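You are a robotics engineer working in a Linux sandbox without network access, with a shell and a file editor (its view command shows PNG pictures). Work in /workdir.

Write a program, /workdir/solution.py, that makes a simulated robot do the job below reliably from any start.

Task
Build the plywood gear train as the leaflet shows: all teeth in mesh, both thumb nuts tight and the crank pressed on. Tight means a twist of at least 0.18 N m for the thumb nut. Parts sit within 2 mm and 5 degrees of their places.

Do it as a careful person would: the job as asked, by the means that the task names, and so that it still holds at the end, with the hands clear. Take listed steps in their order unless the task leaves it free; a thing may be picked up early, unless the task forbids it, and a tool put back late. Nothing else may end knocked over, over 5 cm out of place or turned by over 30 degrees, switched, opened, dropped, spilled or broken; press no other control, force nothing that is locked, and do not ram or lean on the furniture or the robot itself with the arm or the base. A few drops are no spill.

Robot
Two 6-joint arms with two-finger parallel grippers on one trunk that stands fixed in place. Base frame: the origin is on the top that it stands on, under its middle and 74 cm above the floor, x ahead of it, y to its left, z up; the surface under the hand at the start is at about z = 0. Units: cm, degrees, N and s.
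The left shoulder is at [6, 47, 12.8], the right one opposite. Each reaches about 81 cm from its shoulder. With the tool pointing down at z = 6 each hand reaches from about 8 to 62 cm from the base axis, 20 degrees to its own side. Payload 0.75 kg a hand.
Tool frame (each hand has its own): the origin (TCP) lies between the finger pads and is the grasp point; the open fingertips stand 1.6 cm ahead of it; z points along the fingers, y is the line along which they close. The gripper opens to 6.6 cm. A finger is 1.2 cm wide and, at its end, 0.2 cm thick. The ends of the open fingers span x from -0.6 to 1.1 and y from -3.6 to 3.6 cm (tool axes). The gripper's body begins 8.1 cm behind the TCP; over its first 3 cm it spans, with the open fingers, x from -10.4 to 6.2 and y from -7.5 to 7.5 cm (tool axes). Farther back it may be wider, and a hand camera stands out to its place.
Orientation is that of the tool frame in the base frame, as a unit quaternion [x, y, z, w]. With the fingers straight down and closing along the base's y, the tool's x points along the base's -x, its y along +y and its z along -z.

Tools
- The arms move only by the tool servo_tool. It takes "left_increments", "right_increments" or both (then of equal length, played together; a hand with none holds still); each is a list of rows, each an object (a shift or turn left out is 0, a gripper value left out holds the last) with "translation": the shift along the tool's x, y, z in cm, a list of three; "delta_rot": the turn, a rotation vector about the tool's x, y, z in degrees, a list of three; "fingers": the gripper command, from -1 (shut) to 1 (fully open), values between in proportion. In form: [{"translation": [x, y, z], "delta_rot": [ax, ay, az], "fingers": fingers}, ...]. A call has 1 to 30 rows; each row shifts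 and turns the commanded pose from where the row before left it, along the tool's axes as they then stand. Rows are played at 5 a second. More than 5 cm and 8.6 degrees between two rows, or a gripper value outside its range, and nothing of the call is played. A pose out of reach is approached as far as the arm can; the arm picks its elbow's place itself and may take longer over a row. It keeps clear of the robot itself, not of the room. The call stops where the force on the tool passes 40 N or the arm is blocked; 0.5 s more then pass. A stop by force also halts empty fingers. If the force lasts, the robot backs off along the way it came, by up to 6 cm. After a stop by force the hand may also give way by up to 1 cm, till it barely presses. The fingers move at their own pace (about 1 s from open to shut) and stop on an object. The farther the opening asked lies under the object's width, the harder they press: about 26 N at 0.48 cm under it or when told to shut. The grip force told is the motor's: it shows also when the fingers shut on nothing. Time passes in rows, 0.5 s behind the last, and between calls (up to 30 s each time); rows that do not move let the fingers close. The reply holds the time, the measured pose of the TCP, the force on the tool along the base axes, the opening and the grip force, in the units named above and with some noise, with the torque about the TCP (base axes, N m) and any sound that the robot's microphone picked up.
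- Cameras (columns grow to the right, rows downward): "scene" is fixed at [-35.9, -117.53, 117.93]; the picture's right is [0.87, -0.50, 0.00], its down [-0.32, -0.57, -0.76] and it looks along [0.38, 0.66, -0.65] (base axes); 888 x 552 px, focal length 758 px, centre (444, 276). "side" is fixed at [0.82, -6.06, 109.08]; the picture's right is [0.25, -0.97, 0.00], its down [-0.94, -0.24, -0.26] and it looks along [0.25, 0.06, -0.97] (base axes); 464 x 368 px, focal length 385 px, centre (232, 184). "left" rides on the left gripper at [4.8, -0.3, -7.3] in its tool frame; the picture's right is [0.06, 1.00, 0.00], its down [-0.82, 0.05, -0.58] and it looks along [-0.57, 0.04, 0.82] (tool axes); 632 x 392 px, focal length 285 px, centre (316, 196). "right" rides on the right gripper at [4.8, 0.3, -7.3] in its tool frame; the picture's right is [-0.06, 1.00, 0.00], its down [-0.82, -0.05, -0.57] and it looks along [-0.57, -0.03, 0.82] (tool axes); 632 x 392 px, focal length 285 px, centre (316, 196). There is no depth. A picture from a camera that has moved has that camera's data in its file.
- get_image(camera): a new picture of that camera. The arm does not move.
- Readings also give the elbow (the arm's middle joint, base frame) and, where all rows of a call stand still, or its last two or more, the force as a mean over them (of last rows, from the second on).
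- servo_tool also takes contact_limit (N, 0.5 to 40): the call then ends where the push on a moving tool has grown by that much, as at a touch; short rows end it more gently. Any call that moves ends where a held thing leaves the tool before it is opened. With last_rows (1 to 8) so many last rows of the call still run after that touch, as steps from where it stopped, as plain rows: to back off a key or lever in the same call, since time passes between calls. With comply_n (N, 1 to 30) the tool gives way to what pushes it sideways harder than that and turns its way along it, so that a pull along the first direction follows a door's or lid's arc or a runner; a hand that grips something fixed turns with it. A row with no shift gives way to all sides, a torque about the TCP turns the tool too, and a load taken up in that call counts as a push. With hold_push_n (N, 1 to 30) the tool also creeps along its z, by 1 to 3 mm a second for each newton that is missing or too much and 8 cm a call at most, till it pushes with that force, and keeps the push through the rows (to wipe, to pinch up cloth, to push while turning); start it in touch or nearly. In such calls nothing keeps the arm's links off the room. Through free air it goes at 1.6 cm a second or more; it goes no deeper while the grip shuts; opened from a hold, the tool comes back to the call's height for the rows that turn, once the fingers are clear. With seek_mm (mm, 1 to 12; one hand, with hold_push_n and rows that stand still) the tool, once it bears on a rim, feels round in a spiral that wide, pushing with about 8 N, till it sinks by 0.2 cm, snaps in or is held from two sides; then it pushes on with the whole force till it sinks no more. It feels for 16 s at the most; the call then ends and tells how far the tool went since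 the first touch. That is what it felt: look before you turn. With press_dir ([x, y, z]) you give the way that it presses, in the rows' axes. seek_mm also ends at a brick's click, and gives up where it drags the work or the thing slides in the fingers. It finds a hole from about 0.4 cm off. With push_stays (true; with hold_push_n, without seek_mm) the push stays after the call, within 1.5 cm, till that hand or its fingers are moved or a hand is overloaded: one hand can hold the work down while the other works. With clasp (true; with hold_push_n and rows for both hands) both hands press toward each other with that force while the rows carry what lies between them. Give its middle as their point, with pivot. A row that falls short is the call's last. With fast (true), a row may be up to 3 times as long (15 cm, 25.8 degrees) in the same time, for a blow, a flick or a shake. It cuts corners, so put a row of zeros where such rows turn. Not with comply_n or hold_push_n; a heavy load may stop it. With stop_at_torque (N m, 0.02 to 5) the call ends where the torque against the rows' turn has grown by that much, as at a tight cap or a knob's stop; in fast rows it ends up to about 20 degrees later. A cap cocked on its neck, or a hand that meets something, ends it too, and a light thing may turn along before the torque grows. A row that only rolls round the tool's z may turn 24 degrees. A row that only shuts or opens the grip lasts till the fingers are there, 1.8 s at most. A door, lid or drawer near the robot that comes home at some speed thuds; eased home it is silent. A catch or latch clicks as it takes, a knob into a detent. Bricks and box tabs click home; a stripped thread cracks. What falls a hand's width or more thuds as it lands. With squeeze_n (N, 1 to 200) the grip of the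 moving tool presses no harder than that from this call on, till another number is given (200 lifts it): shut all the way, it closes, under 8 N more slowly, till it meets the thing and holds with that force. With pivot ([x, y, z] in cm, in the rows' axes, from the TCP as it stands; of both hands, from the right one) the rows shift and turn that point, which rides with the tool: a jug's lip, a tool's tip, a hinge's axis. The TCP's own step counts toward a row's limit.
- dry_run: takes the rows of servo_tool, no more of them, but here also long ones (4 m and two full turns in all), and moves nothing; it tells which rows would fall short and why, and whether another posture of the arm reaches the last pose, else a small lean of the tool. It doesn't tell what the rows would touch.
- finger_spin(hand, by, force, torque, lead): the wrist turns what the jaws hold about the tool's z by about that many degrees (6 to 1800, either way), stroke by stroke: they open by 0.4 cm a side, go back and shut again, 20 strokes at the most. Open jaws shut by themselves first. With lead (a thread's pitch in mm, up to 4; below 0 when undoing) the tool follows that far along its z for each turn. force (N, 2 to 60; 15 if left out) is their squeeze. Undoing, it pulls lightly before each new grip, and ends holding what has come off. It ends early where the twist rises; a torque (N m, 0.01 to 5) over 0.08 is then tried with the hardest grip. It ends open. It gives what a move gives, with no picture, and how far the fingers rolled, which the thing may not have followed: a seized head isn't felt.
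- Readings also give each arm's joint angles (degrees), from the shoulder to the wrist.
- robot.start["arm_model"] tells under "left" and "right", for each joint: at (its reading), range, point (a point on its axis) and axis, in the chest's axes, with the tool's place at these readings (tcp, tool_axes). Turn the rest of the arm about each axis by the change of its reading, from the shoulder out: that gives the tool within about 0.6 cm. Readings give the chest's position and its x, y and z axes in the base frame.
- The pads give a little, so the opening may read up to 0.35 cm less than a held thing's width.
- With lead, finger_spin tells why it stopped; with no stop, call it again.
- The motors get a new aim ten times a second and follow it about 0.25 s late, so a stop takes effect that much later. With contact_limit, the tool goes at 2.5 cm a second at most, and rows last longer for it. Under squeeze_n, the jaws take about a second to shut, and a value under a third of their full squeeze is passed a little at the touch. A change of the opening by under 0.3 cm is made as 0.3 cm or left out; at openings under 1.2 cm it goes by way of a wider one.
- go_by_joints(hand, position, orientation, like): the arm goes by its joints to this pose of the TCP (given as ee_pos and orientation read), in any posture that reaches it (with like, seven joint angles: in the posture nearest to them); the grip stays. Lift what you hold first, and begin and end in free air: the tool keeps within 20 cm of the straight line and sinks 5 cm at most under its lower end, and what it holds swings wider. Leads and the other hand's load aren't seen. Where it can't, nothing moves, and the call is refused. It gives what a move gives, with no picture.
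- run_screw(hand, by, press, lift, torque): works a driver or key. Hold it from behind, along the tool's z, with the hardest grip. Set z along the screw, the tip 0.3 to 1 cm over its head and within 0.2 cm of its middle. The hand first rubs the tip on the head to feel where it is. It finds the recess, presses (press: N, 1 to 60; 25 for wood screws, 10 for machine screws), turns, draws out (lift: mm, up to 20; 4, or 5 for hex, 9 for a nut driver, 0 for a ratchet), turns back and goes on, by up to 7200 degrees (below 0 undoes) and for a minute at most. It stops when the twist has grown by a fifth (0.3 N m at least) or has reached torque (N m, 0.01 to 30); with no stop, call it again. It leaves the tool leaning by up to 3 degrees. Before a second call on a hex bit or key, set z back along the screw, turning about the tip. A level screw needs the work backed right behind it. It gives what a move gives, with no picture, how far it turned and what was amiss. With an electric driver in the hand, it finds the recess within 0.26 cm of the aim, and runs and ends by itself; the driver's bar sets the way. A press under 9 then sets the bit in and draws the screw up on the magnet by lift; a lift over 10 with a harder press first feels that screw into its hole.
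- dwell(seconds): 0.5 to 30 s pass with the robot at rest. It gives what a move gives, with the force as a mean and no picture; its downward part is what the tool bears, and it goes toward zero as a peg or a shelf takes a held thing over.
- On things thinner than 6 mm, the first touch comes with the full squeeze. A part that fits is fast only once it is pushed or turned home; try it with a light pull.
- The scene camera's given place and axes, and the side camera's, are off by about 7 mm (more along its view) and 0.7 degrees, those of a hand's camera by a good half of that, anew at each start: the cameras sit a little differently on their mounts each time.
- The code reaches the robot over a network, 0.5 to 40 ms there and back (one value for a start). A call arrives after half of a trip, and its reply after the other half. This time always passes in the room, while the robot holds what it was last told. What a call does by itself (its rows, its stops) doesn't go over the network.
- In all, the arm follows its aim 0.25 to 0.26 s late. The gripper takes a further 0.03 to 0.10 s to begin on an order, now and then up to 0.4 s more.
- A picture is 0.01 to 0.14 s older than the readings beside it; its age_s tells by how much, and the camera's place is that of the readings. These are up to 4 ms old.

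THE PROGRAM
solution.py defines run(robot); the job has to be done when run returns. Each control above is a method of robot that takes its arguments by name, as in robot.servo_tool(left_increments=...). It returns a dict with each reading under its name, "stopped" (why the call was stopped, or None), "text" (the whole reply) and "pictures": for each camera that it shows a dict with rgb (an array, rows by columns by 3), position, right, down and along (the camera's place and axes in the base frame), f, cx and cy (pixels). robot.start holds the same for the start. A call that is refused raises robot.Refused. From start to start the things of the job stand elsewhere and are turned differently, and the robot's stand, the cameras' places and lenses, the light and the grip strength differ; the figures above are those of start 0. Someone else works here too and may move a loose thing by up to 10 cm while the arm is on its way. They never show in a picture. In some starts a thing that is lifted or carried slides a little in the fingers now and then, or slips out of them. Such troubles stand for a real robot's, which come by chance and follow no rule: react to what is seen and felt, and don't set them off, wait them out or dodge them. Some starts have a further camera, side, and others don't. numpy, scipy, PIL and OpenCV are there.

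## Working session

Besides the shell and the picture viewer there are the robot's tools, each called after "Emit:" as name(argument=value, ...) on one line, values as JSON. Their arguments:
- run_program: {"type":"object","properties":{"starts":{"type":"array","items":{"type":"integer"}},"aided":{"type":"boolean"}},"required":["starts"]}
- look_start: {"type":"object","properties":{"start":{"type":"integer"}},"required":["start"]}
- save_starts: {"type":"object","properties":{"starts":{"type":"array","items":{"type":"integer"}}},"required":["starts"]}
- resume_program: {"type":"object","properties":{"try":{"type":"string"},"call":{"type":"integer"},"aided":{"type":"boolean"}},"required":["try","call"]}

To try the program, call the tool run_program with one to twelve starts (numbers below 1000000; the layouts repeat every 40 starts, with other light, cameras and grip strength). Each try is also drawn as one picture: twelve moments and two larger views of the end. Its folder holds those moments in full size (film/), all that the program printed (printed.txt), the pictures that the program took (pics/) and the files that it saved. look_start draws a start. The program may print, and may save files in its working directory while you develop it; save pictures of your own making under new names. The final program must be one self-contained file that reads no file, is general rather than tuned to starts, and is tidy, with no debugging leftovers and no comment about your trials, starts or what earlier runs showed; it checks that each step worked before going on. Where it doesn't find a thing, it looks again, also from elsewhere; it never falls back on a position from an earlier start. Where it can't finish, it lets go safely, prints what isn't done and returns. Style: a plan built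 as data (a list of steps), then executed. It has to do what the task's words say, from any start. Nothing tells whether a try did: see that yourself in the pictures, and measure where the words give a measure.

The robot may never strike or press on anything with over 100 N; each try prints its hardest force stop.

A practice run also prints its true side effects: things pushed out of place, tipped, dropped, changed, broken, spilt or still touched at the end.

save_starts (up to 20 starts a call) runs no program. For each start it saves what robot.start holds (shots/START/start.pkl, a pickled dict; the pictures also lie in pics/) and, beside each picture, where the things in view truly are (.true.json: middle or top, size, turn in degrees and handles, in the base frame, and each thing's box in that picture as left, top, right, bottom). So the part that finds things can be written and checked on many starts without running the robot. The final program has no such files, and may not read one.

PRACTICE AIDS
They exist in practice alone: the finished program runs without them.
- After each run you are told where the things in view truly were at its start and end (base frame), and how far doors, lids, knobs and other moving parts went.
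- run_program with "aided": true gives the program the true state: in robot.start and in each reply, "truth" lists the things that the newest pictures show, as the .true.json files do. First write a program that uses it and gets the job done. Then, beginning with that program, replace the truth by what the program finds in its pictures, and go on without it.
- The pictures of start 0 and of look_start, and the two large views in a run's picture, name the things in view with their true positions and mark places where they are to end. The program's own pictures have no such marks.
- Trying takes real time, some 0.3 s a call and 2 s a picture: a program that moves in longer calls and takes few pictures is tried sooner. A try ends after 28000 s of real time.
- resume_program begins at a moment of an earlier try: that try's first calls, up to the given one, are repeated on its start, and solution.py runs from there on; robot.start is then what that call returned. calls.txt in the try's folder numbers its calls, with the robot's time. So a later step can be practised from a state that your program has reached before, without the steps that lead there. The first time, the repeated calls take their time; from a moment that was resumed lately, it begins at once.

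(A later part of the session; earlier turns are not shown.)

View /workdir/runs/062_start302/film.png

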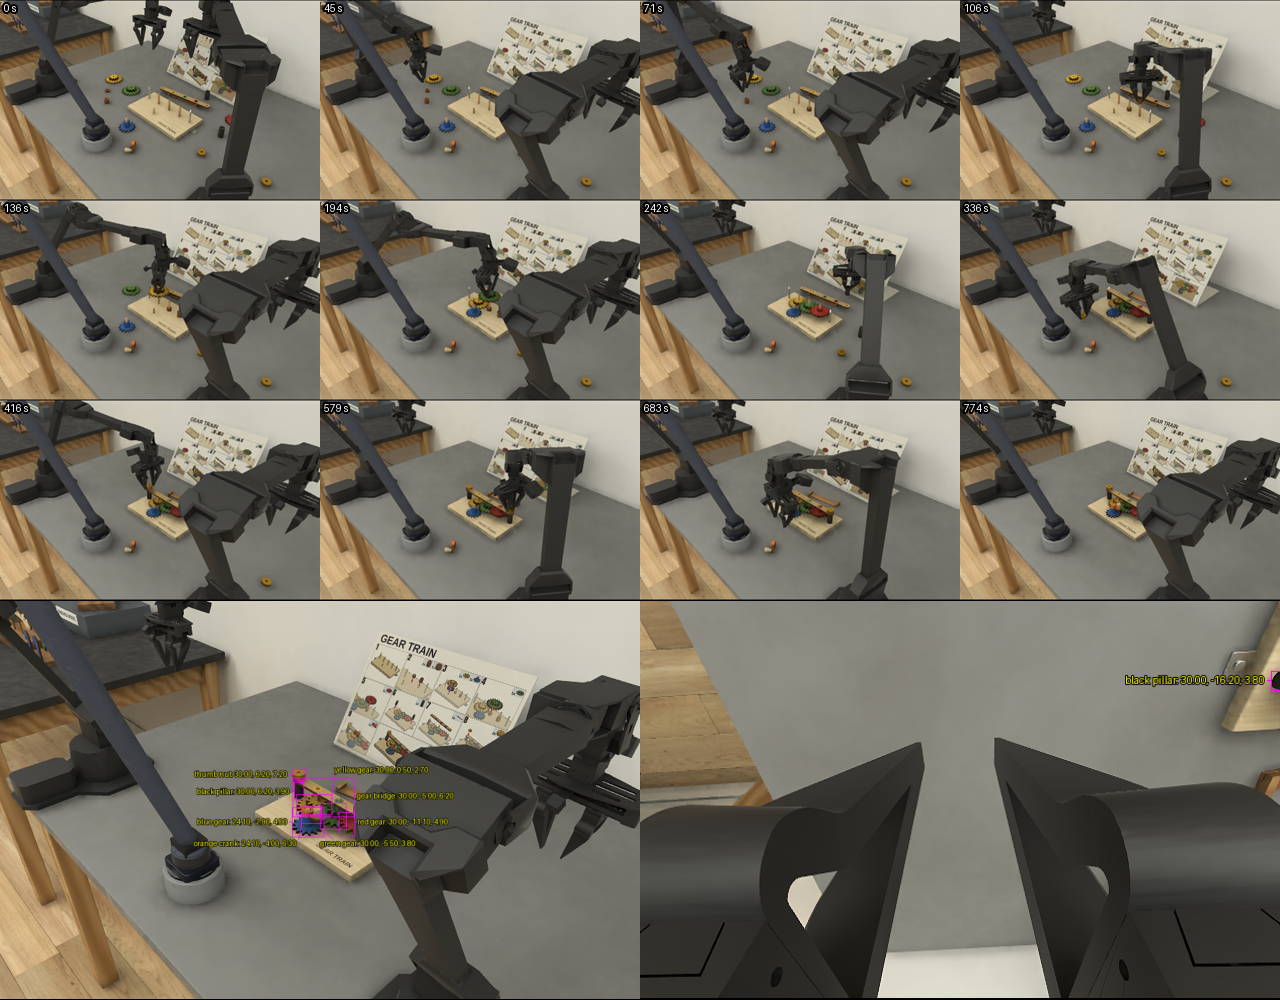

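```bash
cd /workdir; cmp solution.py runs/062_start302/solution.py && echo "identical to what ran"; for s in 302 303 305; do echo == $s; ls runs/062_start$s/pics | grep png | tail -6; ls runs/062_start$s/film; tail -4 runs/062_start$s/calls.txt; done; for d in runs/062_*; do echo "$d calls=$(wc -l < $d/calls.txt) $(tail -1 $d/calls.txt) printed=$(wc -c < $d/printed.txt)"; done
```

```text
identical to what ran
== 302
534_right.png
536_right.png
541_right.png
546_right.png
550_right.png
558_right.png
00_0s.png
01_45s.png
02_71s.png
03_106s.png
04_136s.png
05_194s.png
06_242s.png
07_336s.png
08_416s.png
09_579s.png
10_683s.png
11_774s.png
510 767.8 s servo_tool
511 768.7 s servo_tool
512 769.9 s servo_tool
513 774.4 s servo_tool
== 303
508_left.png
510_left.png
514_left.png
519_left.png
522_left.png
530_left.png
00_0s.png
01_25s.png
02_68s.png
03_91s.png
04_137s.png
05_173s.png
06_245s.png
07_306s.png
08_430s.png
09_532s.png
10_704s.png
11_754s.png
483 748.0 s servo_tool
484 749.0 s servo_tool
485 750.1 s servo_tool
486 754.2 s servo_tool
== 305
497_left.png
499_left.png
502_left.png
508_left.png
511_left.png
520_left.png
00_0s.png
01_26s.png
02_71s.png
03_98s.png
04_139s.png
05_174s.png
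06_244s.png
07_304s.png
08_424s.png
09_525s.png
10_683s.png
11_742s.png
473 735.5 s servo_tool
474 736.4 s servo_tool
475 737.6 s servo_tool
476 742.1 s servo_tool
runs/062_start297 calls=453 453 706.3 s servo_tool printed=0
runs/062_start298 calls=529 529 799.9 s servo_tool printed=0
runs/062_start299 calls=510 510 750.7 s servo_tool printed=0
runs/062_start300 calls=438 438 670.0 s servo_tool printed=0
runs/062_start301 calls=490 490 784.5 s servo_tool printed=0
runs/062_start302 calls=513 513 774.4 s servo_tool printed=0
runs/062_start303 calls=486 486 754.2 s servo_tool printed=0
runs/062_start304 calls=457 457 702.1 s servo_tool printed=0
runs/062_start305 calls=476 476 742.1 s servo_tool printed=0
runs/062_start306 calls=533 533 812.1 s servo_tool printed=0
runs/062_start307 calls=496 496 770.1 s servo_tool printed=0
runs/062_start329 calls=449 449 667.5 s servo_tool printed=0
```

```bash
cd /workdir; python - <<'E'
from PIL import Image, ImageDraw
import glob, os
rows=[]
for s in (302,303,305):
    fs=sorted(glob.glob(f'runs/062_start{s}/pics/*.png'), key=lambda f:int(os.path.basename(f).split('_')[0]))
    print(s,len(fs),[os.path.basename(f) for f in fs[-40:]])
    rows.append([fs[-1],fs[-2]])
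W,H=632,392
im=Image.new('RGB',(2*W,3*H))
for r,row in enumerate(rows):
    for c,f in enumerate(row):
        p=Image.open(f).convert('RGB').resize((W,H))
        ImageDraw.Draw(p).text((5,5),f,fill=(255,255,0))
        im.paste(p,(c*W,r*H))
im.save('/workdir/check_062_ends.png')
E
```

```text
302 113 ['277_right.png', '279_right.png', '289_right.png', '292_right.png', '294_right.png', '298_right.png', '302_right.png', '304_right.png', '306_right.png', '312_right.png', '318_left.png', '320_left.png', '326_left.png', '328_left.png', '333_left.png', '337_left.png', '341_left.png', '414_left.png', '418_right.png', '420_right.png', '425_right.png', '427_right.png', '431_right.png', '435_right.png', '438_right.png', '494_right.png', '498_right.png', '500_right.png', '507_right.png', '512_right.png', '514_right.png', '521_right.png', '526_right.png', '528_right.png', '534_right.png', '536_right.png', '541_right.png', '546_right.png', '550_right.png', '558_right.png']
303 110 ['262_right.png', '266_left.png', '268_left.png', '275_left.png', '277_left.png', '279_left.png', '285_left.png', '288_right.png', '290_right.png', '296_right.png', '302_left.png', '304_left.png', '312_left.png', '314_left.png', '320_left.png', '325_left.png', '328_left.png', '383_left.png', '386_right.png', '388_right.png', '393_right.png', '395_right.png', '399_right.png', '403_right.png', '406_right.png', '470_right.png', '472_right.png', '474_right.png', '481_right.png', '487_left.png', '489_left.png', '495_left.png', '500_left.png', '502_left.png', '508_left.png', '510_left.png', '514_left.png', '519_left.png', '522_left.png', '530_left.png']
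305 107 ['246_right.png', '249_left.png', '251_left.png', '258_left.png', '260_left.png', '263_left.png', '268_left.png', '272_right.png', '274_right.png', '280_right.png', '287_left.png', '289_left.png', '296_left.png', '298_left.png', '301_left.png', '305_left.png', '309_left.png', '373_left.png', '376_right.png', '378_right.png', '385_right.png', '387_right.png', '390_right.png', '394_right.png', '397_right.png', '458_right.png', '461_right.png', '463_right.png', '471_right.png', '477_left.png', '479_left.png', '484_left.png', '489_left.png', '491_left.png', '497_left.png', '499_left.png', '502_left.png', '508_left.png', '511_left.png', '520_left.png']
```

View /workdir/check_062_ends.png

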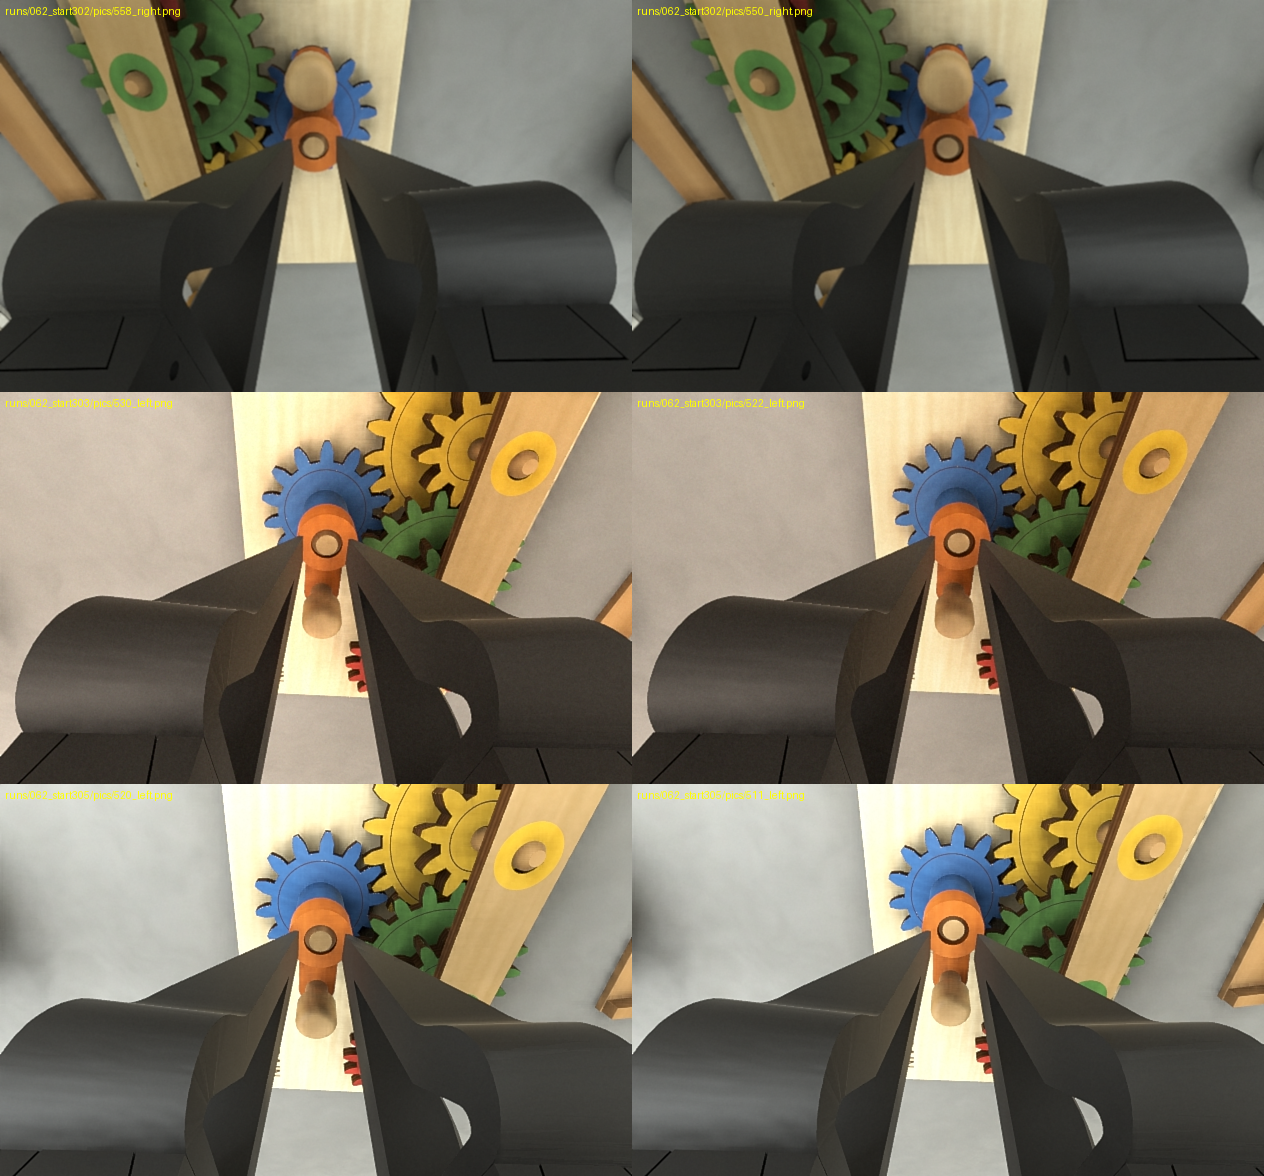

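```bash
cd /workdir; python - <<'E'
from PIL import Image, ImageDraw
import glob, os
for s in (303,):
    fs=sorted(glob.glob(f'runs/062_start{s}/pics/*.png'), key=lambda f:int(os.path.basename(f).split('_')[0]))
    print([os.path.basename(f) for f in fs[:60]])
fs=['runs/062_start302/pics/494_right.png','runs/062_start302/film/10_683s.png',
    'runs/062_start305/pics/458_right.png','runs/062_start305/film/10_683s.png',
    'runs/062_start303/film/03_91s.png','runs/062_start303/film/04_137s.png']
W,H=632,392
im=Image.new('RGB',(2*W,3*H))
for i,f in enumerate(fs):
    p=Image.open(f).convert('RGB')
    if 'film' in f:
        w,h=p.size; p=p.crop((int(w*.28),int(h*.25),int(w*.78),int(h*.75)))
    p=p.resize((W,H),Image.LANCZOS)
    ImageDraw.Draw(p).text((5,5),f,fill=(255,0,255))
    im.paste(p,((i%2)*W,(i//2)*H))
im.save('/workdir/check_062_hidden.png')
E
```

```text
['000_scene.png', '000_left.png', '000_right.png', '000_side.png', '004_right.png', '006_right.png', '008_right.png', '011_right.png', '013_right.png', '017_left.png', '020_left.png', '022_left.png', '024_left.png', '027_left.png', '030_left.png', '032_left.png', '039_left.png', '041_left.png', '046_left.png', '052_left.png', '055_left.png', '057_left.png', '066_left.png', '068_left.png', '074_left.png', '080_left.png', '082_left.png', '085_left.png', '092_left.png', '094_left.png', '098_left.png', '104_left.png', '107_left.png', '109_left.png', '116_left.png', '118_left.png', '122_left.png', '124_left.png', '130_left.png', '132_left.png', '135_left.png', '142_left.png', '144_left.png', '153_left.png', '155_left.png', '160_left.png', '164_right.png', '166_right.png', '174_right.png', '176_right.png', '178_right.png', '185_right.png', '187_right.png', '193_right.png', '195_right.png', '200_right.png', '202_right.png',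 '205_right.png', '211_right.png', '218_left.png']
```

View /workdir/check_062_hidden.png

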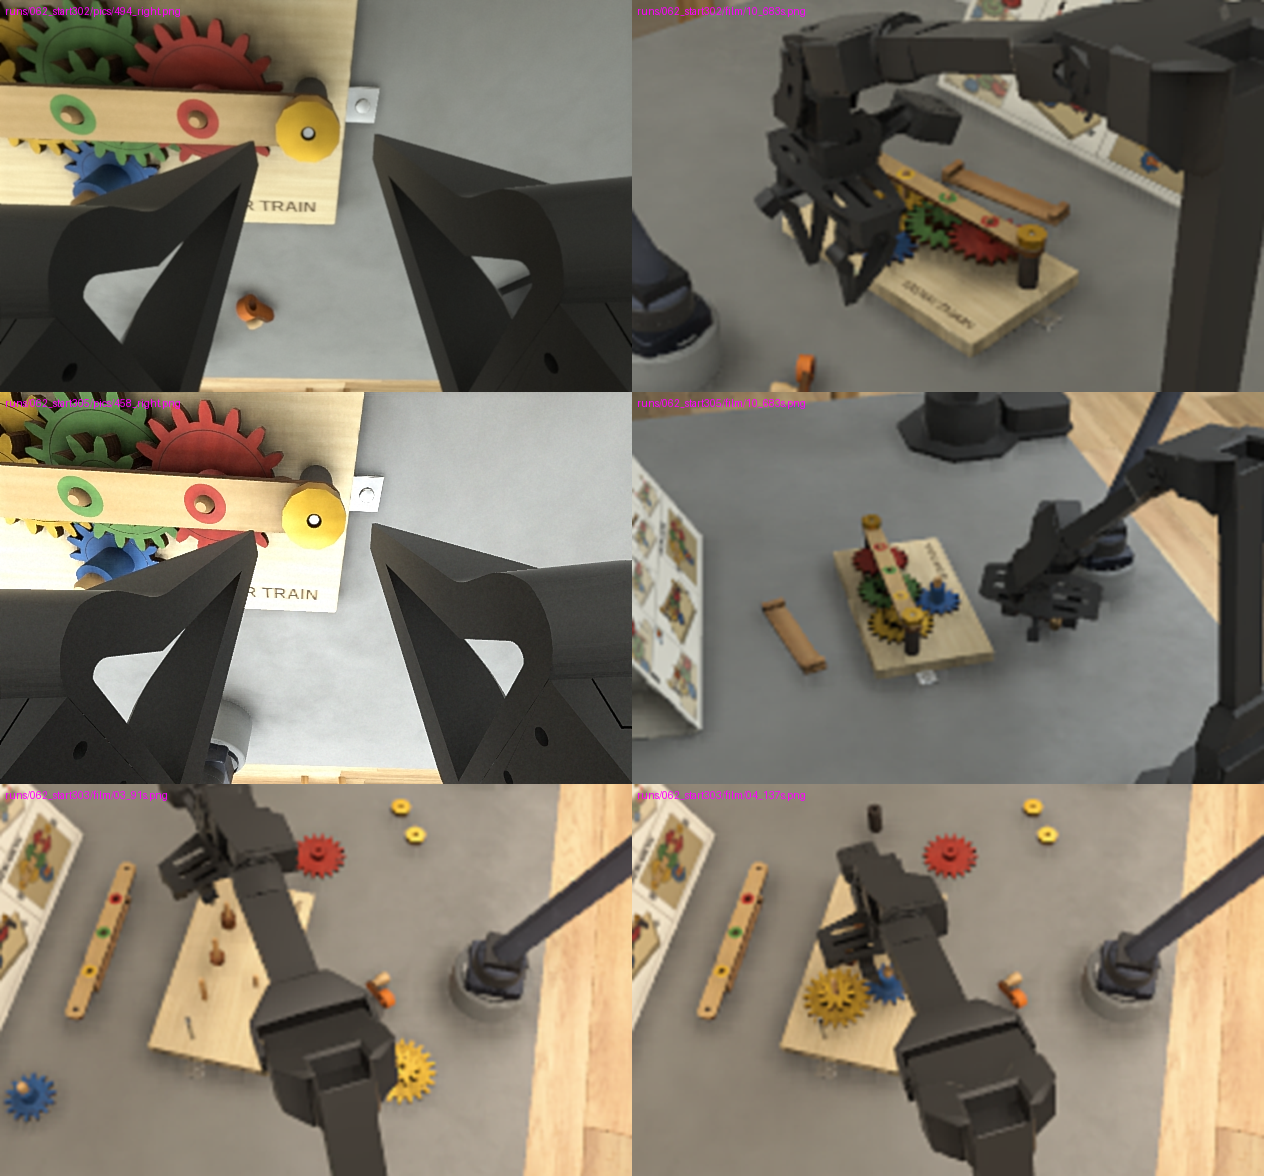

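```bash
cd /workdir; ls runs/062_start302/pics | head -12; cat runs/062_start302/pics/494_right.json; echo; grep -n "^def \|^class \|^    def " solution.py | sed -n 1,200p
```

```text
000_left.json
000_left.png
000_right.json
000_right.png
000_scene.json
000_scene.png
000_side.json
000_side.png
004_right.json
004_right.png
006_right.json
006_right.png
{"position": [34.94, -16.02, 18.77], "right": [0.0294, -0.9969, 0.0722], "down": [-0.8371, 0.0149, 0.5468], "along": [-0.5462, -0.0765, -0.8341], "f": 284.8, "cx": 316.0, "cy": 196.0, "age_s": 0.03}
20:class Trouble(Exception):
30:def rot(vector):
35:def rotvec(matrix):
40:def turn(axis, degrees):
44:def frame(place=(0, 0, 0), axes=None):
52:def spun(pose, degrees):
56:def shifted(pose, shift):
60:def stance(pose):
65:def levelled(pose):
72:def inv(pose):
76:def carry(pose, points):
80:def length(vector):
84:def unit(vectors):
89:def cross(a, b):
93:def wrap(angle, period=360.0):
97:def heading(vector):
101:def angle_between(a, b):
105:def radial(angles):
109:def difference(pose, other):
114:def nudged(pose, step):
118:def apart(pose, other):
124:def attitude(yaw, tilt=0.0):
157:def likeness(hsv, colour):
166:def slab(values, target, low, high):
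172:def bore_edge(middle, radius):
177:class Solid:
184:    def hides(self, points, eye, margin):
196:    def room(self, points):
205:class Lathe(Solid):
208:    def __init__(self, profile, colour, at=(0, 0), bore=0.0, top=None):
215:    def edges(self, eye):
241:class Prism(Solid):
244:    def __init__(self, outline, span, colour, side, bores=(), spacing=0.3, crease=None, rounding=0.0):
259:    def edges(self, eye):
274:class Lines(Solid):
277:    def __init__(self, lines, colour):
280:    def edges(self, eye):
286:def placed(body, pose):
290:def hidden(points, eye, solids, margin):
299:def balanced(rgb, white):
308:class View:
311:    def __init__(self, picture, white, pose):
319:    def eye(self):
322:    def seen_from(self, pose):
327:    def pixels(self, points):
331:    def on_level(self, pixel, height):
335:    def cover(self, points):
341:    def shows(self, pixels):
345:    def colours(self, pixels):
349:    def glare(self, rgb, colour):
355:    def vote(self, points, colour):
362:    def blobs(self, colour):
372:    def edge_strength(self, pixels, normals, types, reach):
397:    def outline(self, solids, blockers):
417:class Fit:
424:    def __init__(self, view, model, guess, slack, reaches=(12, 6, 3), blockers=()):
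432:    def merit(self):
435:    def improve(self, guess, slack, reach):
465:def fit_body(view, body, guess, slack, reaches=(12, 6, 3), blockers=()):
469:def find_patch(views, colour, level, depth, width, but=()):
499:def rod(radius, low, high, colour, **more):
503:def block(x_range, y_range, z_range, colour=None, **more):
508:def half_round(x, y, radius, facing):
512:def wheel(teeth, span, colour, crease, **more):
519:def double_gear(colour):
523:def bridge_body():
532:def nut_body():
538:def crank_body():
557:class Pinch:
569:    def opening(self):
575:class Kind:
589:    def radius(self):
593:    def height(self):
597:    def end_for_end(self):
601:    def points(self):
606:def disc_marks(colour, radius):
611:def on_its_side(radius, roll=0):
615:def fallen(width, low, yaws, at, flips=False):
620:def tube_kind(name, height, bore, colour, patch, lowest):
660:class Part:
666:    def solids(self):
670:    def upright(self):
674:    def lean(self):
680:    def floor(self):
685:    def pinches(self):
688:    def lies_like(self, other):
691:    def hold_in(self, tool, pinch):
717:def on_fingers(points, opening):
722:def hand_points(opening):
732:def camera_pose(picture):
737:class Posture:
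740:    def __init__(self, shoulder, pose):
759:    def joint_motion(self, pose, start):
762:    def possible(self, margin=1.0):
769:class Misreading:
776:    def __init__(self, shoulder):
779:    def describe(self, pose):
787:    def kernel(self, some, others):
792:    def learn(self, reading, true, covariance):
799:    def at(self, pose):
803:class Arm:
806:    def __init__(self, robot, side):
818:    def note(self, reply):
828:    def pose(self):
832:    def posture(self):
836:    def leaning(self):
839:    def upright_at(self, point):
843:    def true_pose(self, reading):
846:    def reading_for(self, pose):
849:    def polar(self, pose):
858:    def from_polar(self, values):
864:    def route(self, start, goal, step=3.6):
873:    def play(self, rows, **options):
880:    def lead(self, aims, step, opening=None):
899:    def move(self, *poses, step=3.6, opening=None):
914:    def shift(self, vector, step=1.0):
917:    def rise_to(self, height):
921:    def roll(self, degrees, per_row=23.0, **options):
926:    def push(self, newtons, rocking=0, **options):
932:    def touch_down(self):
936:    def inch(self, pose, point):
952:    def dip(self, depth):
957:    def error(self, pose, points, upward):
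961:    def settle(self, pose, points, near, upward=0.3):
980:    def relax(self):
984:    def set_fingers(self, opening):
987:    def photograph(self):
991:    def view_of(self, shot):
999:    def refit_hold(self, shot):
1012:    def calibrate(self, shots):
1034:class Shot:
1040:def finger_row(opening):
1049:class Bench:
1052:    def __init__(self):
1058:    def obstacles(self, but=None):
1064:    def find_plate(self, shots):
1094:    def find_leaflet(self, views):
1099:    def locate(self, arm, shot):
1119:    def ground(self, view, pixel, height):
1126:    def guesses(self, view, kind, pixel, area):
1150:    def backdrop(self):
1155:    def propped(self, kind, fits, best):
1166:    def sightings(self, view, kinds):
1185:    def tumbles(self, part):
1193:    def refit(self, view, part):
1215:    def inspect(self, view, kind, seat):
1225:    def wanted(self):
1231:    def missing(self):
1236:    def register(self, view):
1244:    def sort_out(self):
1254:    def lay(self, part):
1259:    def add_mounted(self, part):
1264:    def forget(self, part):
1270:    def doubt(self, part):
1276:def plate_guesses(views):
1287:def on_table(view, kind, pose):
1297:def convincing(fit):
1301:def overlap(part, other):
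1322:def clearance(poses, points, obstacles):
1332:def raised(tool, points):
1337:def backed(tool, distance):
1341:def grips(part, pinch, tilt):
1353:def cheapest(arm, tools, opening, obstacles, load=(), approach=(0,), margin=1.0, floor=0.0):
1374:class Transfer:
1385:    def grip(self, obstacles, margin=0.0):
1392:def transfers(arms, part, obstacles, tilts, margin=1.0):
1402:def best_transfer(options, goals, obstacles):
1415:def steep(options):
1420:def poses_at(spot, kind, attitudes, step):
1426:def righted_poses(part, spot):
1432:def lying_poses(part, spot):
1437:def free_spots(part, goal, arms, obstacles):
1448:def plan_transfer(arms, part, goals, tilts, obstacles):
1450:    def onward(pose, allowed):
1454:    def righting(spot):
1464:    def relaying(spot):
1486:def way_to(arm, goal, obstacles):
1510:class Step:
1521:    def __str__(self):
1554:class Job:
1555:    def __init__(self, robot):
1563:    def station(self, arm, stop, height):
1567:    def park(self, arm):
1571:    def travel(self, arm, goal, **options):
1577:    def look(self, arm):
1586:    def tour(self, arm, stops):
1591:    def survey(self):
1609:    def search(self, stops):
1618:    def circle(self, arm, place, offset):
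1630:    def look_round(self, arm, place):
1642:    def check_on(self, arm, part, tool):
1649:    def take(self, transfer):
1677:    def let_go(self, arm):
1683:    def choose(self, arm, goals):
1691:    def set_down(self, arm, goals):
1706:    def goals(self, step):
1719:    def aim(self, arm, step, height, slack=0.0):
1730:    def height(self, arm):
1734:    def sink(self, arm, step, height):
1746:    def seen_level(self, arm):
```

```bash
cd /workdir; sed -n 1505,1999p solution.py
```

```text
# ---------------------------------------------------------------- the job


@dataclass
class Step:
    """Something to do with a part on a peg. Its seat is the height of its underside above the plate."""
    action: str
    part: str
    peg: str
    seat: float = 0.0
    tilts: tuple = (0, 10, 20, -12)  # of the hand that mounts it
    spin: float = None               # the way it faces on the plate, if that is given
    mesh: tuple = None               # its teeth, the gear that they engage, and that gear's teeth
    threaded: bool = False

    def __str__(self):
        return f"{self.action} the {self.part} on the {self.peg}"


PLAN = [
    Step("mount", "short spacer", "middle axle"),
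    Step("mount", "tall spacer", "right axle"),
    Step("mount", "yellow gear", "left axle"),
    Step("mount", "blue gear", "front axle", mesh=(14, "yellow gear", 20)),
    Step("mount", "green gear", "middle axle", 1.1, mesh=(20, "yellow gear", 10)),
    Step("mount", "red gear", "right axle", 2.2, mesh=(18, "green gear", 10)),
    Step("mount", "pillar", "left stud"),
    Step("mount", "pillar", "right stud"),
    Step("mount", "bridge", "studs", 4.1, tilts=(0, 10, 20, 30), spin=0),
    Step("mount", "thumb nut", "left stud", 4.7, tilts=(0,), threaded=True),
    Step("tighten", "thumb nut", "left stud", 4.7),
    Step("mount", "thumb nut", "right stud", 4.7, tilts=(0,), threaded=True),
    Step("tighten", "thumb nut", "right stud", 4.7),
    Step("mount", "crank", "shaft", 3.05, tilts=(0, 10), spin=-90),
    Step("press", "crank", "shaft", 3.05, spin=-90),
    Step("straighten", "crank", "shaft", 3.05, spin=-90),
]

# Where the left hand looks from, as x, y, yaw and tilt; the right hand mirrors it.
LOOKOUTS = [(28, 48, -85, 0), (29, 35, -85, 0), (28, 22, -80, 0), (24, 9, -80, 0), (12, 24, 0, -12)]
MORE_LOOKOUTS = [(44, 42, 0, 8), (44, 22, 0, 8), (32, 16, 0, 0), (20, 12, 0, 0), (14, 6, -80, 0), (4, 22, -70, 0),
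                 (4, 30, -80, -12), (24, 40, 0, -12), (32, 54, 0, -12), (24, 34, 80, -12)]
PARKING = (28, 47, 0, 0)
SEATED, TIGHT = 0.08, 0.21  # twists of a nut in N m, beyond the wrist's friction
SWING = 150                 # the wrist rolls so far to either side in a stroke
PITCH = 0.1                 # of the studs' thread


class Job:
    def __init__(self, robot):
        self.robot, self.bench = robot, Bench()
        self.arms = [Arm(robot, side) for side in ("left", "right")]
        self.out = list(self.arms)  # the arms that are not parked
        self.begun = None           # the last step whose part has been brought to its peg

    # ------------------------------------------------------------ getting about

    def station(self, arm, stop, height):
        x, y, yaw, tilt = stop
        return frame((x, y * arm.sign, height), attitude(yaw * arm.sign, tilt))

    def park(self, arm):
        arm.move(*way_to(arm, self.station(arm, PARKING, 22), self.bench.obstacles()))
        self.out.remove(arm)

    def travel(self, arm, goal, **options):
        for other in [other for other in self.out if other is not arm]:
            self.park(other)
        self.out = [arm]
        arm.move(*way_to(arm, goal, self.bench.obstacles()), **options)

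    def look(self, arm):
        """The view from where a hand stands. The hand learns from it where it is and how it holds its part."""
        shot = arm.photograph()
        if arm.held and not arm.refit_hold(shot):
            raise Trouble(f"the {arm.held.kind.name} is not in the hand as it should be")
        return self.bench.locate(arm, shot)

    # ------------------------------------------------------------ finding things

    def tour(self, arm, stops):
        for stop in stops:
            self.travel(arm, self.station(arm, stop, 26), opening=FULL_OPENING)
            yield arm.photograph()

    def survey(self):
        bench, shots = self.bench, {}
        for arm in self.arms[::-1]:
            shots[arm] = list(self.tour(arm, LOOKOUTS))
            arm.calibrate(shots[arm])
        bench.find_plate(shots)
        if bench.plate is None:
            for arm in self.arms:
                shots[arm] += self.tour(arm, MORE_LOOKOUTS[2:5])
            bench.find_plate(shots)
        if bench.plate is None:
            raise Trouble("the plate was not found")
        views = [bench.locate(arm, shot) for arm in self.arms for shot in shots[arm]]
        bench.find_leaflet(views)
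        for view in views:
            bench.register(view)
        self.search(MORE_LOOKOUTS)

    def search(self, stops):
        """Looks from one place after another for as long as a part is missing."""
        for arm in sorted(self.arms, key=lambda arm: arm not in self.out):
            for stop in stops:
                if not self.bench.missing():
                    return
                self.travel(arm, self.station(arm, stop, 26), opening=FULL_OPENING)
                self.bench.register(self.look(arm))

    def circle(self, arm, place, offset):
        """Takes a hand to an offset from a place on one side after another, the easiest first."""
        tools = [frame(place[:3, 3] * (1, 1, 0) + turn(Z, yaw) @ offset, attitude(yaw, tilt))
                 for yaw in range(0, 360, 30) for tilt in (-6, 12)]
        while tools:
            cost, k = cheapest(arm, tools, FULL_OPENING, self.bench.obstacles())
            if not np.isfinite(cost):
                return
            self.travel(arm, tools[k], opening=FULL_OPENING)
            yield
            tools = [tool for tool in tools if apart(tool, tools[k])[1] > 80]

    def look_round(self, arm, place):
        """Looks for what is missing, first from several sides about a place."""
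        for part in self.bench.noted:
            part.trust = min(part.trust, 0.3 + 0.1 * part.trust)
        for _ in self.circle(arm, place, (-7, 0, 21)):
            self.bench.register(self.look(arm))
            if not self.bench.missing():
                return
        self.search(LOOKOUTS + MORE_LOOKOUTS)

    # ------------------------------------------------------------ taking and setting down

    def check_on(self, arm, part, tool):
        """Looks where exactly a part lies that a hand is about to take with some pose of its tool."""
        if not self.bench.refit(self.look(arm), part):
            self.bench.doubt(part)
            arm.shunned.append(tool)
            raise Trouble(f"the {part.kind.name} is no longer where it was")

    def take(self, transfer):
        """Takes a part up. Returns False if it turns out to lie so that a new plan is needed."""
        arm, part, bench = transfer.arm, transfer.part, self.bench
        pinch, planned = transfer.pinch, replace(part)
        _, tool = transfer.grip(bench.obstacles(part))
        self.travel(arm, backed(tool, BACK_OFF), opening=pinch.opening)
        self.check_on(arm, part, tool)
        cost, tool = transfer.grip(bench.obstacles(part))
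        if not np.isfinite(cost) or not part.lies_like(planned):
            return False
        arm.move(backed(tool, 4), tool, step=1.5)
        self.check_on(arm, part, tool)
        if not part.lies_like(planned):
            arm.move(backed(tool, BACK_OFF), step=2)
            return False
        tool = min(grips(part, pinch, transfer.tilt), key=lambda grip: apart(grip, tool)[1])
        if arm.settle(tool, [FINGERTIP], 0.12, upward=0.6) < 0.4:
            arm.set_fingers(0)
        if abs(arm.opening - pinch.width + 0.15) > 0.5:
            arm.set_fingers(pinch.opening)
            arm.shunned.append(tool)
            raise Trouble(f"the hand did not get hold of the {part.kind.name}")
        arm.held, arm.hold = part, part.hold_in(arm.pose, pinch)
        bench.forget(part)
        bench.forget(planned)
        arm.shift(2 * Z)
        return True

    def let_go(self, arm):
        part = arm.held
        arm.set_fingers(min(arm.opening + 1.5, FULL_OPENING))
        part.pose, arm.held = arm.pose @ arm.hold, None
        return part

    def choose(self, arm, goals):
        """The goal to which a hand brings its part most easily."""
        cost, k = cheapest(arm, [goal @ inv(arm.hold) for goal in goals], min(arm.opening + 1.5, FULL_OPENING),
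                           self.bench.obstacles(), [carry(arm.hold, arm.held.kind.points)], margin=0)
        if not np.isfinite(cost):
            raise Trouble(f"the {arm.side} hand cannot get there with the {arm.held.kind.name}")
        return goals[k]

    def set_down(self, arm, goals):
        goal = self.choose(arm, goals)
        self.travel(arm, shifted(goal, 2.5 * Z) @ inv(arm.hold))
        shot = arm.photograph()
        arm.refit_hold(shot)
        self.bench.locate(arm, shot)
        arm.move(shifted(goal, -0.05 * Z) @ inv(arm.hold), step=0.8)
        part = self.let_go(arm)
        part.pose = levelled(part.pose)
        part.pose = shifted(part.pose, Z * (Part(part.kind, goal).floor - part.floor))
        self.bench.lay(part)
        arm.move(backed(arm.pose, BACK_OFF), step=2)

    # ------------------------------------------------------------ mounting

    def goals(self, step):
        """The poses in which a step's part may end."""
        seat = self.bench.plate @ frame((*PEGS[step.peg][:2], step.seat))
        if step.spin is not None:
            return [spun(seat, step.spin)]
        if not step.mesh:
            return [spun(seat, spin) for spin in range(0, 360, 12)]
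        teeth, name, other_teeth = step.mesh
        other = inv(seat) @ next(part.pose for part in self.bench.mounted if part.kind.name == name)
        towards = heading(other[:3, 3])
        phase = (towards + 180 - heading(other[:3, 0])) * other_teeth / 360
        return [spun(seat, towards + (k + phase - 0.5) * 360 / teeth) for k in range(teeth)]

    def aim(self, arm, step, height, slack=0.0):
        """The pose of the tool that holds its part at a height over the plate, in line with the nearest goal.

        Within slack of that line the part stays where it is."""
        held = arm.pose @ arm.hold
        goal = min(self.goals(step), key=lambda goal: apart(goal, held)[1])
        if not arm.held.kind.period:
            goal = spun(goal, heading(inv(goal)[:3, :3] @ held[:3, 0]))
        aside = (held - goal)[:3, 3] * (1, 1, 0)
        return shifted(goal, unit(aside) * min(length(aside), slack) + Z * (height - step.seat)) @ inv(arm.hold)

    def height(self, arm):
        """Of the held part's underside over the plate."""
        return (arm.pose @ arm.hold)[2, 3] - PLATE_TOP

    def sink(self, arm, step, height):
        """Inches the held part down past a height, as long as it follows. Returns whether it gets there."""
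        for k in range(4):
            before = self.height(arm)
            if before < height:
                break
            slack = 0.12 * (before < PEGS[step.peg][2] - 0.3)
            arm.inch(self.aim(arm, step, max(height - 0.35, before - 0.75), slack), arm.hold[:3, 3])
            if k and self.height(arm) > before - 0.12:
                break
        return self.height(arm) < height

    def seen_level(self, arm):
        """Whether the held part is seen to be level, as it is when a peg is in its bore."""
        self.look(arm)
        return angle_between((arm.pose @ arm.hold)[:3, 2], Z) < 6

    def thread(self, arm, step, feel):
        """Tries to get the held part onto its peg's tip, with feel also by feeling round. Returns whether it is on."""
        tip = PEGS[step.peg][2]
        entered = tip - (0.3 if step.threaded else 0.5)
        arm.move(self.aim(arm, step, tip + 0.7), step=0.6)
        self.look(arm)
        arm.settle(self.aim(arm, step, tip + 0.35), carry(arm.hold, arm.held.kind.points), 0.08)
        arm.dip(self.height(arm) - entered + 0.2)
        if not self.sink(arm, step, entered) and feel and self.seen_level(arm) and self.height(arm) > entered + 0.1:
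            arm.push(6, seek_mm=3)
        aside = length((arm.pose @ arm.hold - self.goals(step)[0])[:2, 3])
        return self.seen_level(arm) and self.height(arm) < entered + 0.1 and aside < 0.9

    def lower(self, arm, step):
        """Lowers the held part along its peg. Returns whether it gets to its seat.

        Teeth that land on teeth, and a second bore that lands on its stud, are rocked in about the bore that is on."""
        arm.move(self.aim(arm, step, step.seat + (1.0 if step.mesh else 0.4)), step=0.6)
        if step.mesh:
            self.look(arm)
            arm.settle(self.aim(arm, step, step.seat + 0.95, 0.12), carry(arm.hold, arm.held.kind.points), 0.1, 0.15)
        if self.sink(arm, step, step.seat + 0.2):
            return True
        if self.seen_level(arm) and self.height(arm) > step.seat + 0.2:
            bores = carry(arm.hold, arm.held.kind.bores)
            lowest = bores[carry(arm.pose, bores)[:, 2].argmin()]
            arm.push(5, rocking=6 if step.mesh or len(bores) > 1 else 0, pivot=lowest.tolist())
        return self.seen_level(arm) and self.height(arm) < step.seat + 0.25

    def place(self, arm, step):
        """Brings the held part to its seat, a nut onto its thread. Returns whether it is then seen to sit there."""
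        tip = PEGS[step.peg][2]
        for attempt in range(7):
            goal = self.choose(arm, self.goals(step))
            self.travel(arm, shifted(goal, Z * (tip + 2.2 - step.seat)) @ inv(arm.hold))
            self.begun, arm.heard = step, ""
            self.look(arm)
            if self.thread(arm, step, attempt and step.peg != "studs") and (step.threaded or self.lower(arm, step)):
                break
            arm.shift(Z * (tip + 1.5 - self.height(arm)), step=0.6)
        else:
            raise Trouble(f"the {step.part} does not go onto the {step.peg}")
        if step.threaded and not arm.leaning:
            arm.roll(SWING - arm.posture.roll, 12, stop_at_torque=SEATED)
        self.let_go(arm)
        arm.shift(Z * max(tip + 1 - step.seat, 3), step=1.5)
        return self.accept(arm, step)

    def accept(self, arm, step):
        """Takes note of the part that was left on a step's peg. Returns whether it is seen to sit right."""
        bench, kind, seat = self.bench, KINDS[step.part], self.goals(step)[0]
        seen = bench.inspect(self.look(arm), kind, seat)
        if seen is None:
            raise Trouble(f"the {step.part} is not to be seen on the {step.peg}")
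        askew = step.spin is not None and apart(levelled(seen), seat)[1] > 3.5
        if askew or seen[2, 3] - seat[2, 3] > (0.85 if step.threaded else 0.25):
            bench.lay(Part(kind, seen))
            return False
        bench.add_mounted(Part(kind, frame((seen if step.threaded else seat)[:3, 3], levelled(seen)[:3, :3])))
        return True

    def mount(self, step):
        """Brings a step's part to its seat or nearer to it. Returns whether the step is done."""
        bench, goals = self.bench, self.goals(step)
        parts = [part for part in bench.loose if part.kind.name == step.part]
        plans = (plan_transfer(self.arms, part, goals, step.tilts, bench.obstacles(part))
                 for part in sorted(parts, key=lambda part: -part.pose[1, 3]))
        transfer = next(filter(None, plans), None)
        if transfer is None:
            for part in parts:
                bench.doubt(part)
            raise Trouble(f"no way was found to bring the {step.part}" if parts else f"the {step.part} was not found")
        if not self.take(transfer):
            return False
        if transfer.goals is goals:
            return self.place(transfer.arm, step)
        self.set_down(transfer.arm, transfer.goals)
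        return False

    # ------------------------------------------------------------ fastening

    def mounted_for(self, step):
        """The part that is mounted on a step's peg."""
        return min((part for part in self.bench.mounted if part.kind.name == step.part),
                   key=lambda part: apart(part.pose, self.goals(step)[0])[0])

    def reach_over(self, step):
        """Brings a hand over the part that is mounted on a step's peg. Returns the arm and the part."""
        part = self.mounted_for(step)
        options = [(arm, *Transfer(arm, part, pinch).grip(self.bench.obstacles(part)))
                   for arm, pinch in product(self.arms, part.pinches)]
        arm, _, tool = min(options, key=lambda option: option[1] + 3 * (option[0] not in self.out))
        if length((tool - arm.pose)[:2, 3]) > 1.5 or arm.leaning:
            self.travel(arm, backed(tool, 3), opening=part.kind.pinches[0].opening)
            self.look(arm)
        return arm, part

    def rise_and_check(self, arm, step, part):
        """Returns whether a part that a hand has worked on is seen to be down on its seat."""
        arm.shift(3 * Z)
        seat = frame(self.goals(step)[0][:3, 3], part.pose[:3, :3])
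        seen = self.bench.inspect(self.look(arm), part.kind, seat)
        if seen is None:
            raise Trouble(f"the {step.part} is not to be seen on the {step.peg}")
        part.pose = levelled(seen)
        return seen[2, 3] - seat[2, 3] < 0.15

    def regrip(self, arm, nut, careful):
        """Rolls the open hand back and takes the nut anew. Returns the friction that was felt in the wrist."""
        middle = nut.pose[:3, 3] + Z * (FINGERTIP[2] + 0.5)
        arm.set_fingers(nut.kind.pinches[0].opening)
        arm.rise_to(middle[2] + 1.6 * careful)
        arm.roll(-30 * round((SWING + arm.posture.roll) / 30))
        friction = abs(arm.torque)
        grip = arm.upright_at(middle)
        for from_above in (careful, True):
            if from_above:
                arm.rise_to(middle[2] + 1.6)
                self.look(arm)
                arm.settle(shifted(grip, 1.5 * Z), [FINGERTIP], 0.3)
            if arm.settle(grip, [FINGERTIP], 0.13, upward=0.9) < 0.35:
                break
        arm.set_fingers(0)
        arm.relax()
        return friction

    def twist(self, arm, friction):
        """Turns a nut that has met its seat on in small steps. Returns the twist that it has borne."""
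        twists, width = [0.0, 0.0], arm.opening
        while len(twists) < 20 and max(twists[:-4], default=0) < 0.12 and arm.opening > width - 0.15:
            arm.roll(4, 2.5)
            twists.append(arm.torque - friction)
        return sorted(twists)[-2]

    def tighten(self, step):
        """Runs a nut down stroke by stroke and twists it. Returns whether it is felt and seen to be tight."""
        (arm, nut), frictions, seated = self.reach_over(step), [], False
        for stroke in range(16):
            slipped = arm.opening < nut.kind.pinches[0].width - 0.3
            frictions.append(self.regrip(arm, nut, slipped or not stroke))
            if not seated:
                seated = "torque" in arm.roll(SWING - arm.posture.roll, 12, stop_at_torque=SEATED)
                nut.pose[2, 3] = max(PLATE_TOP + step.seat, nut.pose[2, 3] - PITCH * SWING / 180)
                continue
            twist = self.twist(arm, np.median(frictions))
            if twist > TIGHT:
                arm.set_fingers(nut.kind.pinches[0].opening)
                return self.rise_and_check(arm, step, nut)
            seated = twist > SEATED
        raise Trouble(f"the {step.part} does not come tight")

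    def press(self, step):
        """Presses on the crank's hub with a fingertip either side of the shaft. Returns whether it is home."""
        arm, crank = self.reach_over(step)
        on_hub = arm.upright_at(carry(crank.pose, Z * crank.kind.body[0].span[1])) @ frame(-FINGERTIP)
        arm.settle(shifted(on_hub, Z), [FINGERTIP], 0.3, upward=1)
        arm.set_fingers(1.55)
        self.look(arm)
        arm.settle(shifted(on_hub, 0.3 * Z), [FINGERTIP], 0.07)
        for _ in range(2):
            arm.inch(shifted(on_hub, -0.1 * Z), FINGERTIP)
        for newtons in (15, 22, 30):
            arm.push(newtons)
            if "snap" in arm.heard:
                break
        return self.rise_and_check(arm, step, crank) and "snap" in arm.heard

    def straighten(self, step):
        """Turns the crank by its hub to face as the leaflet shows. Returns whether it was last seen to face so."""
        askew = heading(inv(self.goals(step)[0])[:3, :3] @ self.mounted_for(step).pose[:3, 0])
        if abs(askew) < 2.2:
            return True
        arm, crank = self.reach_over(step)
        grip, opening = arm.upright_at(carry(crank.pose, Z * (FINGERTIP[2] + 0.5))), crank.pinches[0].opening
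        arm.set_fingers(opening)
        arm.settle(shifted(grip, 1.5 * Z), [FINGERTIP], 0.3)
        arm.settle(grip, [FINGERTIP], 0.1, upward=0.6)
        arm.set_fingers(0)
        arm.relax()
        arm.roll(askew, 2.5)
        arm.set_fingers(opening)
        self.rise_and_check(arm, step, crank)
        return False

    # ------------------------------------------------------------ carrying out a step

    def free_hand(self):
        """The working hand comes up and puts what it still holds aside or, for want of room, back. Returns its arm."""
        arm = self.out[-1]
        arm.play([{}] * 3)
        if arm.opening < 0.8:
            arm.held = None
        if not arm.held:
            arm.set_fingers(min(arm.opening + 1, FULL_OPENING))
            arm.roll(np.clip(arm.posture.roll, -SWING, SWING) - arm.posture.roll)
            arm.move(backed(arm.pose, np.clip(TRAVEL - arm.pose[2, 3], 0, BACK_OFF)), step=1.5)
        arm.rise_to(TRAVEL + 3)
        if arm.held:
            part, obstacles = Part(arm.held.kind, arm.pose @ arm.hold), self.bench.obstacles()
            spots = free_spots(part, part.pose, [arm], obstacles)
            self.set_down(arm, [pose for spot in spots[:6] for pose in lying_poses(part, spot)] or [arm.held.pose])
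        return arm

    def recover(self, step):
        """Sees how things stand after trouble. Returns whether the step's part has ended on its seat after all."""
        arm, seat = self.free_hand(), self.goals(step)[0]
        place, nearer = arm.pose, min(self.arms, key=lambda other: length(other.shoulder - seat[:3, 3]))
        if step is self.begun:
            for _ in islice(self.circle(nearer, seat, (-1, 0, 12)), 2):
                with suppress(Trouble):
                    return self.accept(nearer, step)
        self.look_round(arm, place)
        return False

    def perform(self, step):
        troubles, upset = 0, False
        for _ in range(22):
            try:
                if self.recover(step) if upset else getattr(self, step.action)(step):
                    return
                upset = False
            except Trouble as trouble:
                troubles, upset = troubles + 1, True
                if troubles > 7:
                    raise
        raise Trouble(f"the {step.part} does not stay in its place")

    def withdraw(self):
        """Frees and parks the hands."""
        with suppress(Exception):
            self.free_hand()
        for arm in list(self.out):
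            with suppress(Trouble, self.robot.Refused):
                if arm.held:
                    arm.touch_down()
                    self.let_go(arm)
                self.park(arm)


def run(robot):
    job, to_do = Job(robot), list(PLAN)
    try:
        job.survey()
        while to_do:
            job.perform(to_do[0])
            to_do.pop(0)
    except Exception as trouble:
        print(f"Stopped, because {trouble}. Not done:", "; ".join(map(str, to_do)))
    job.withdraw()
```

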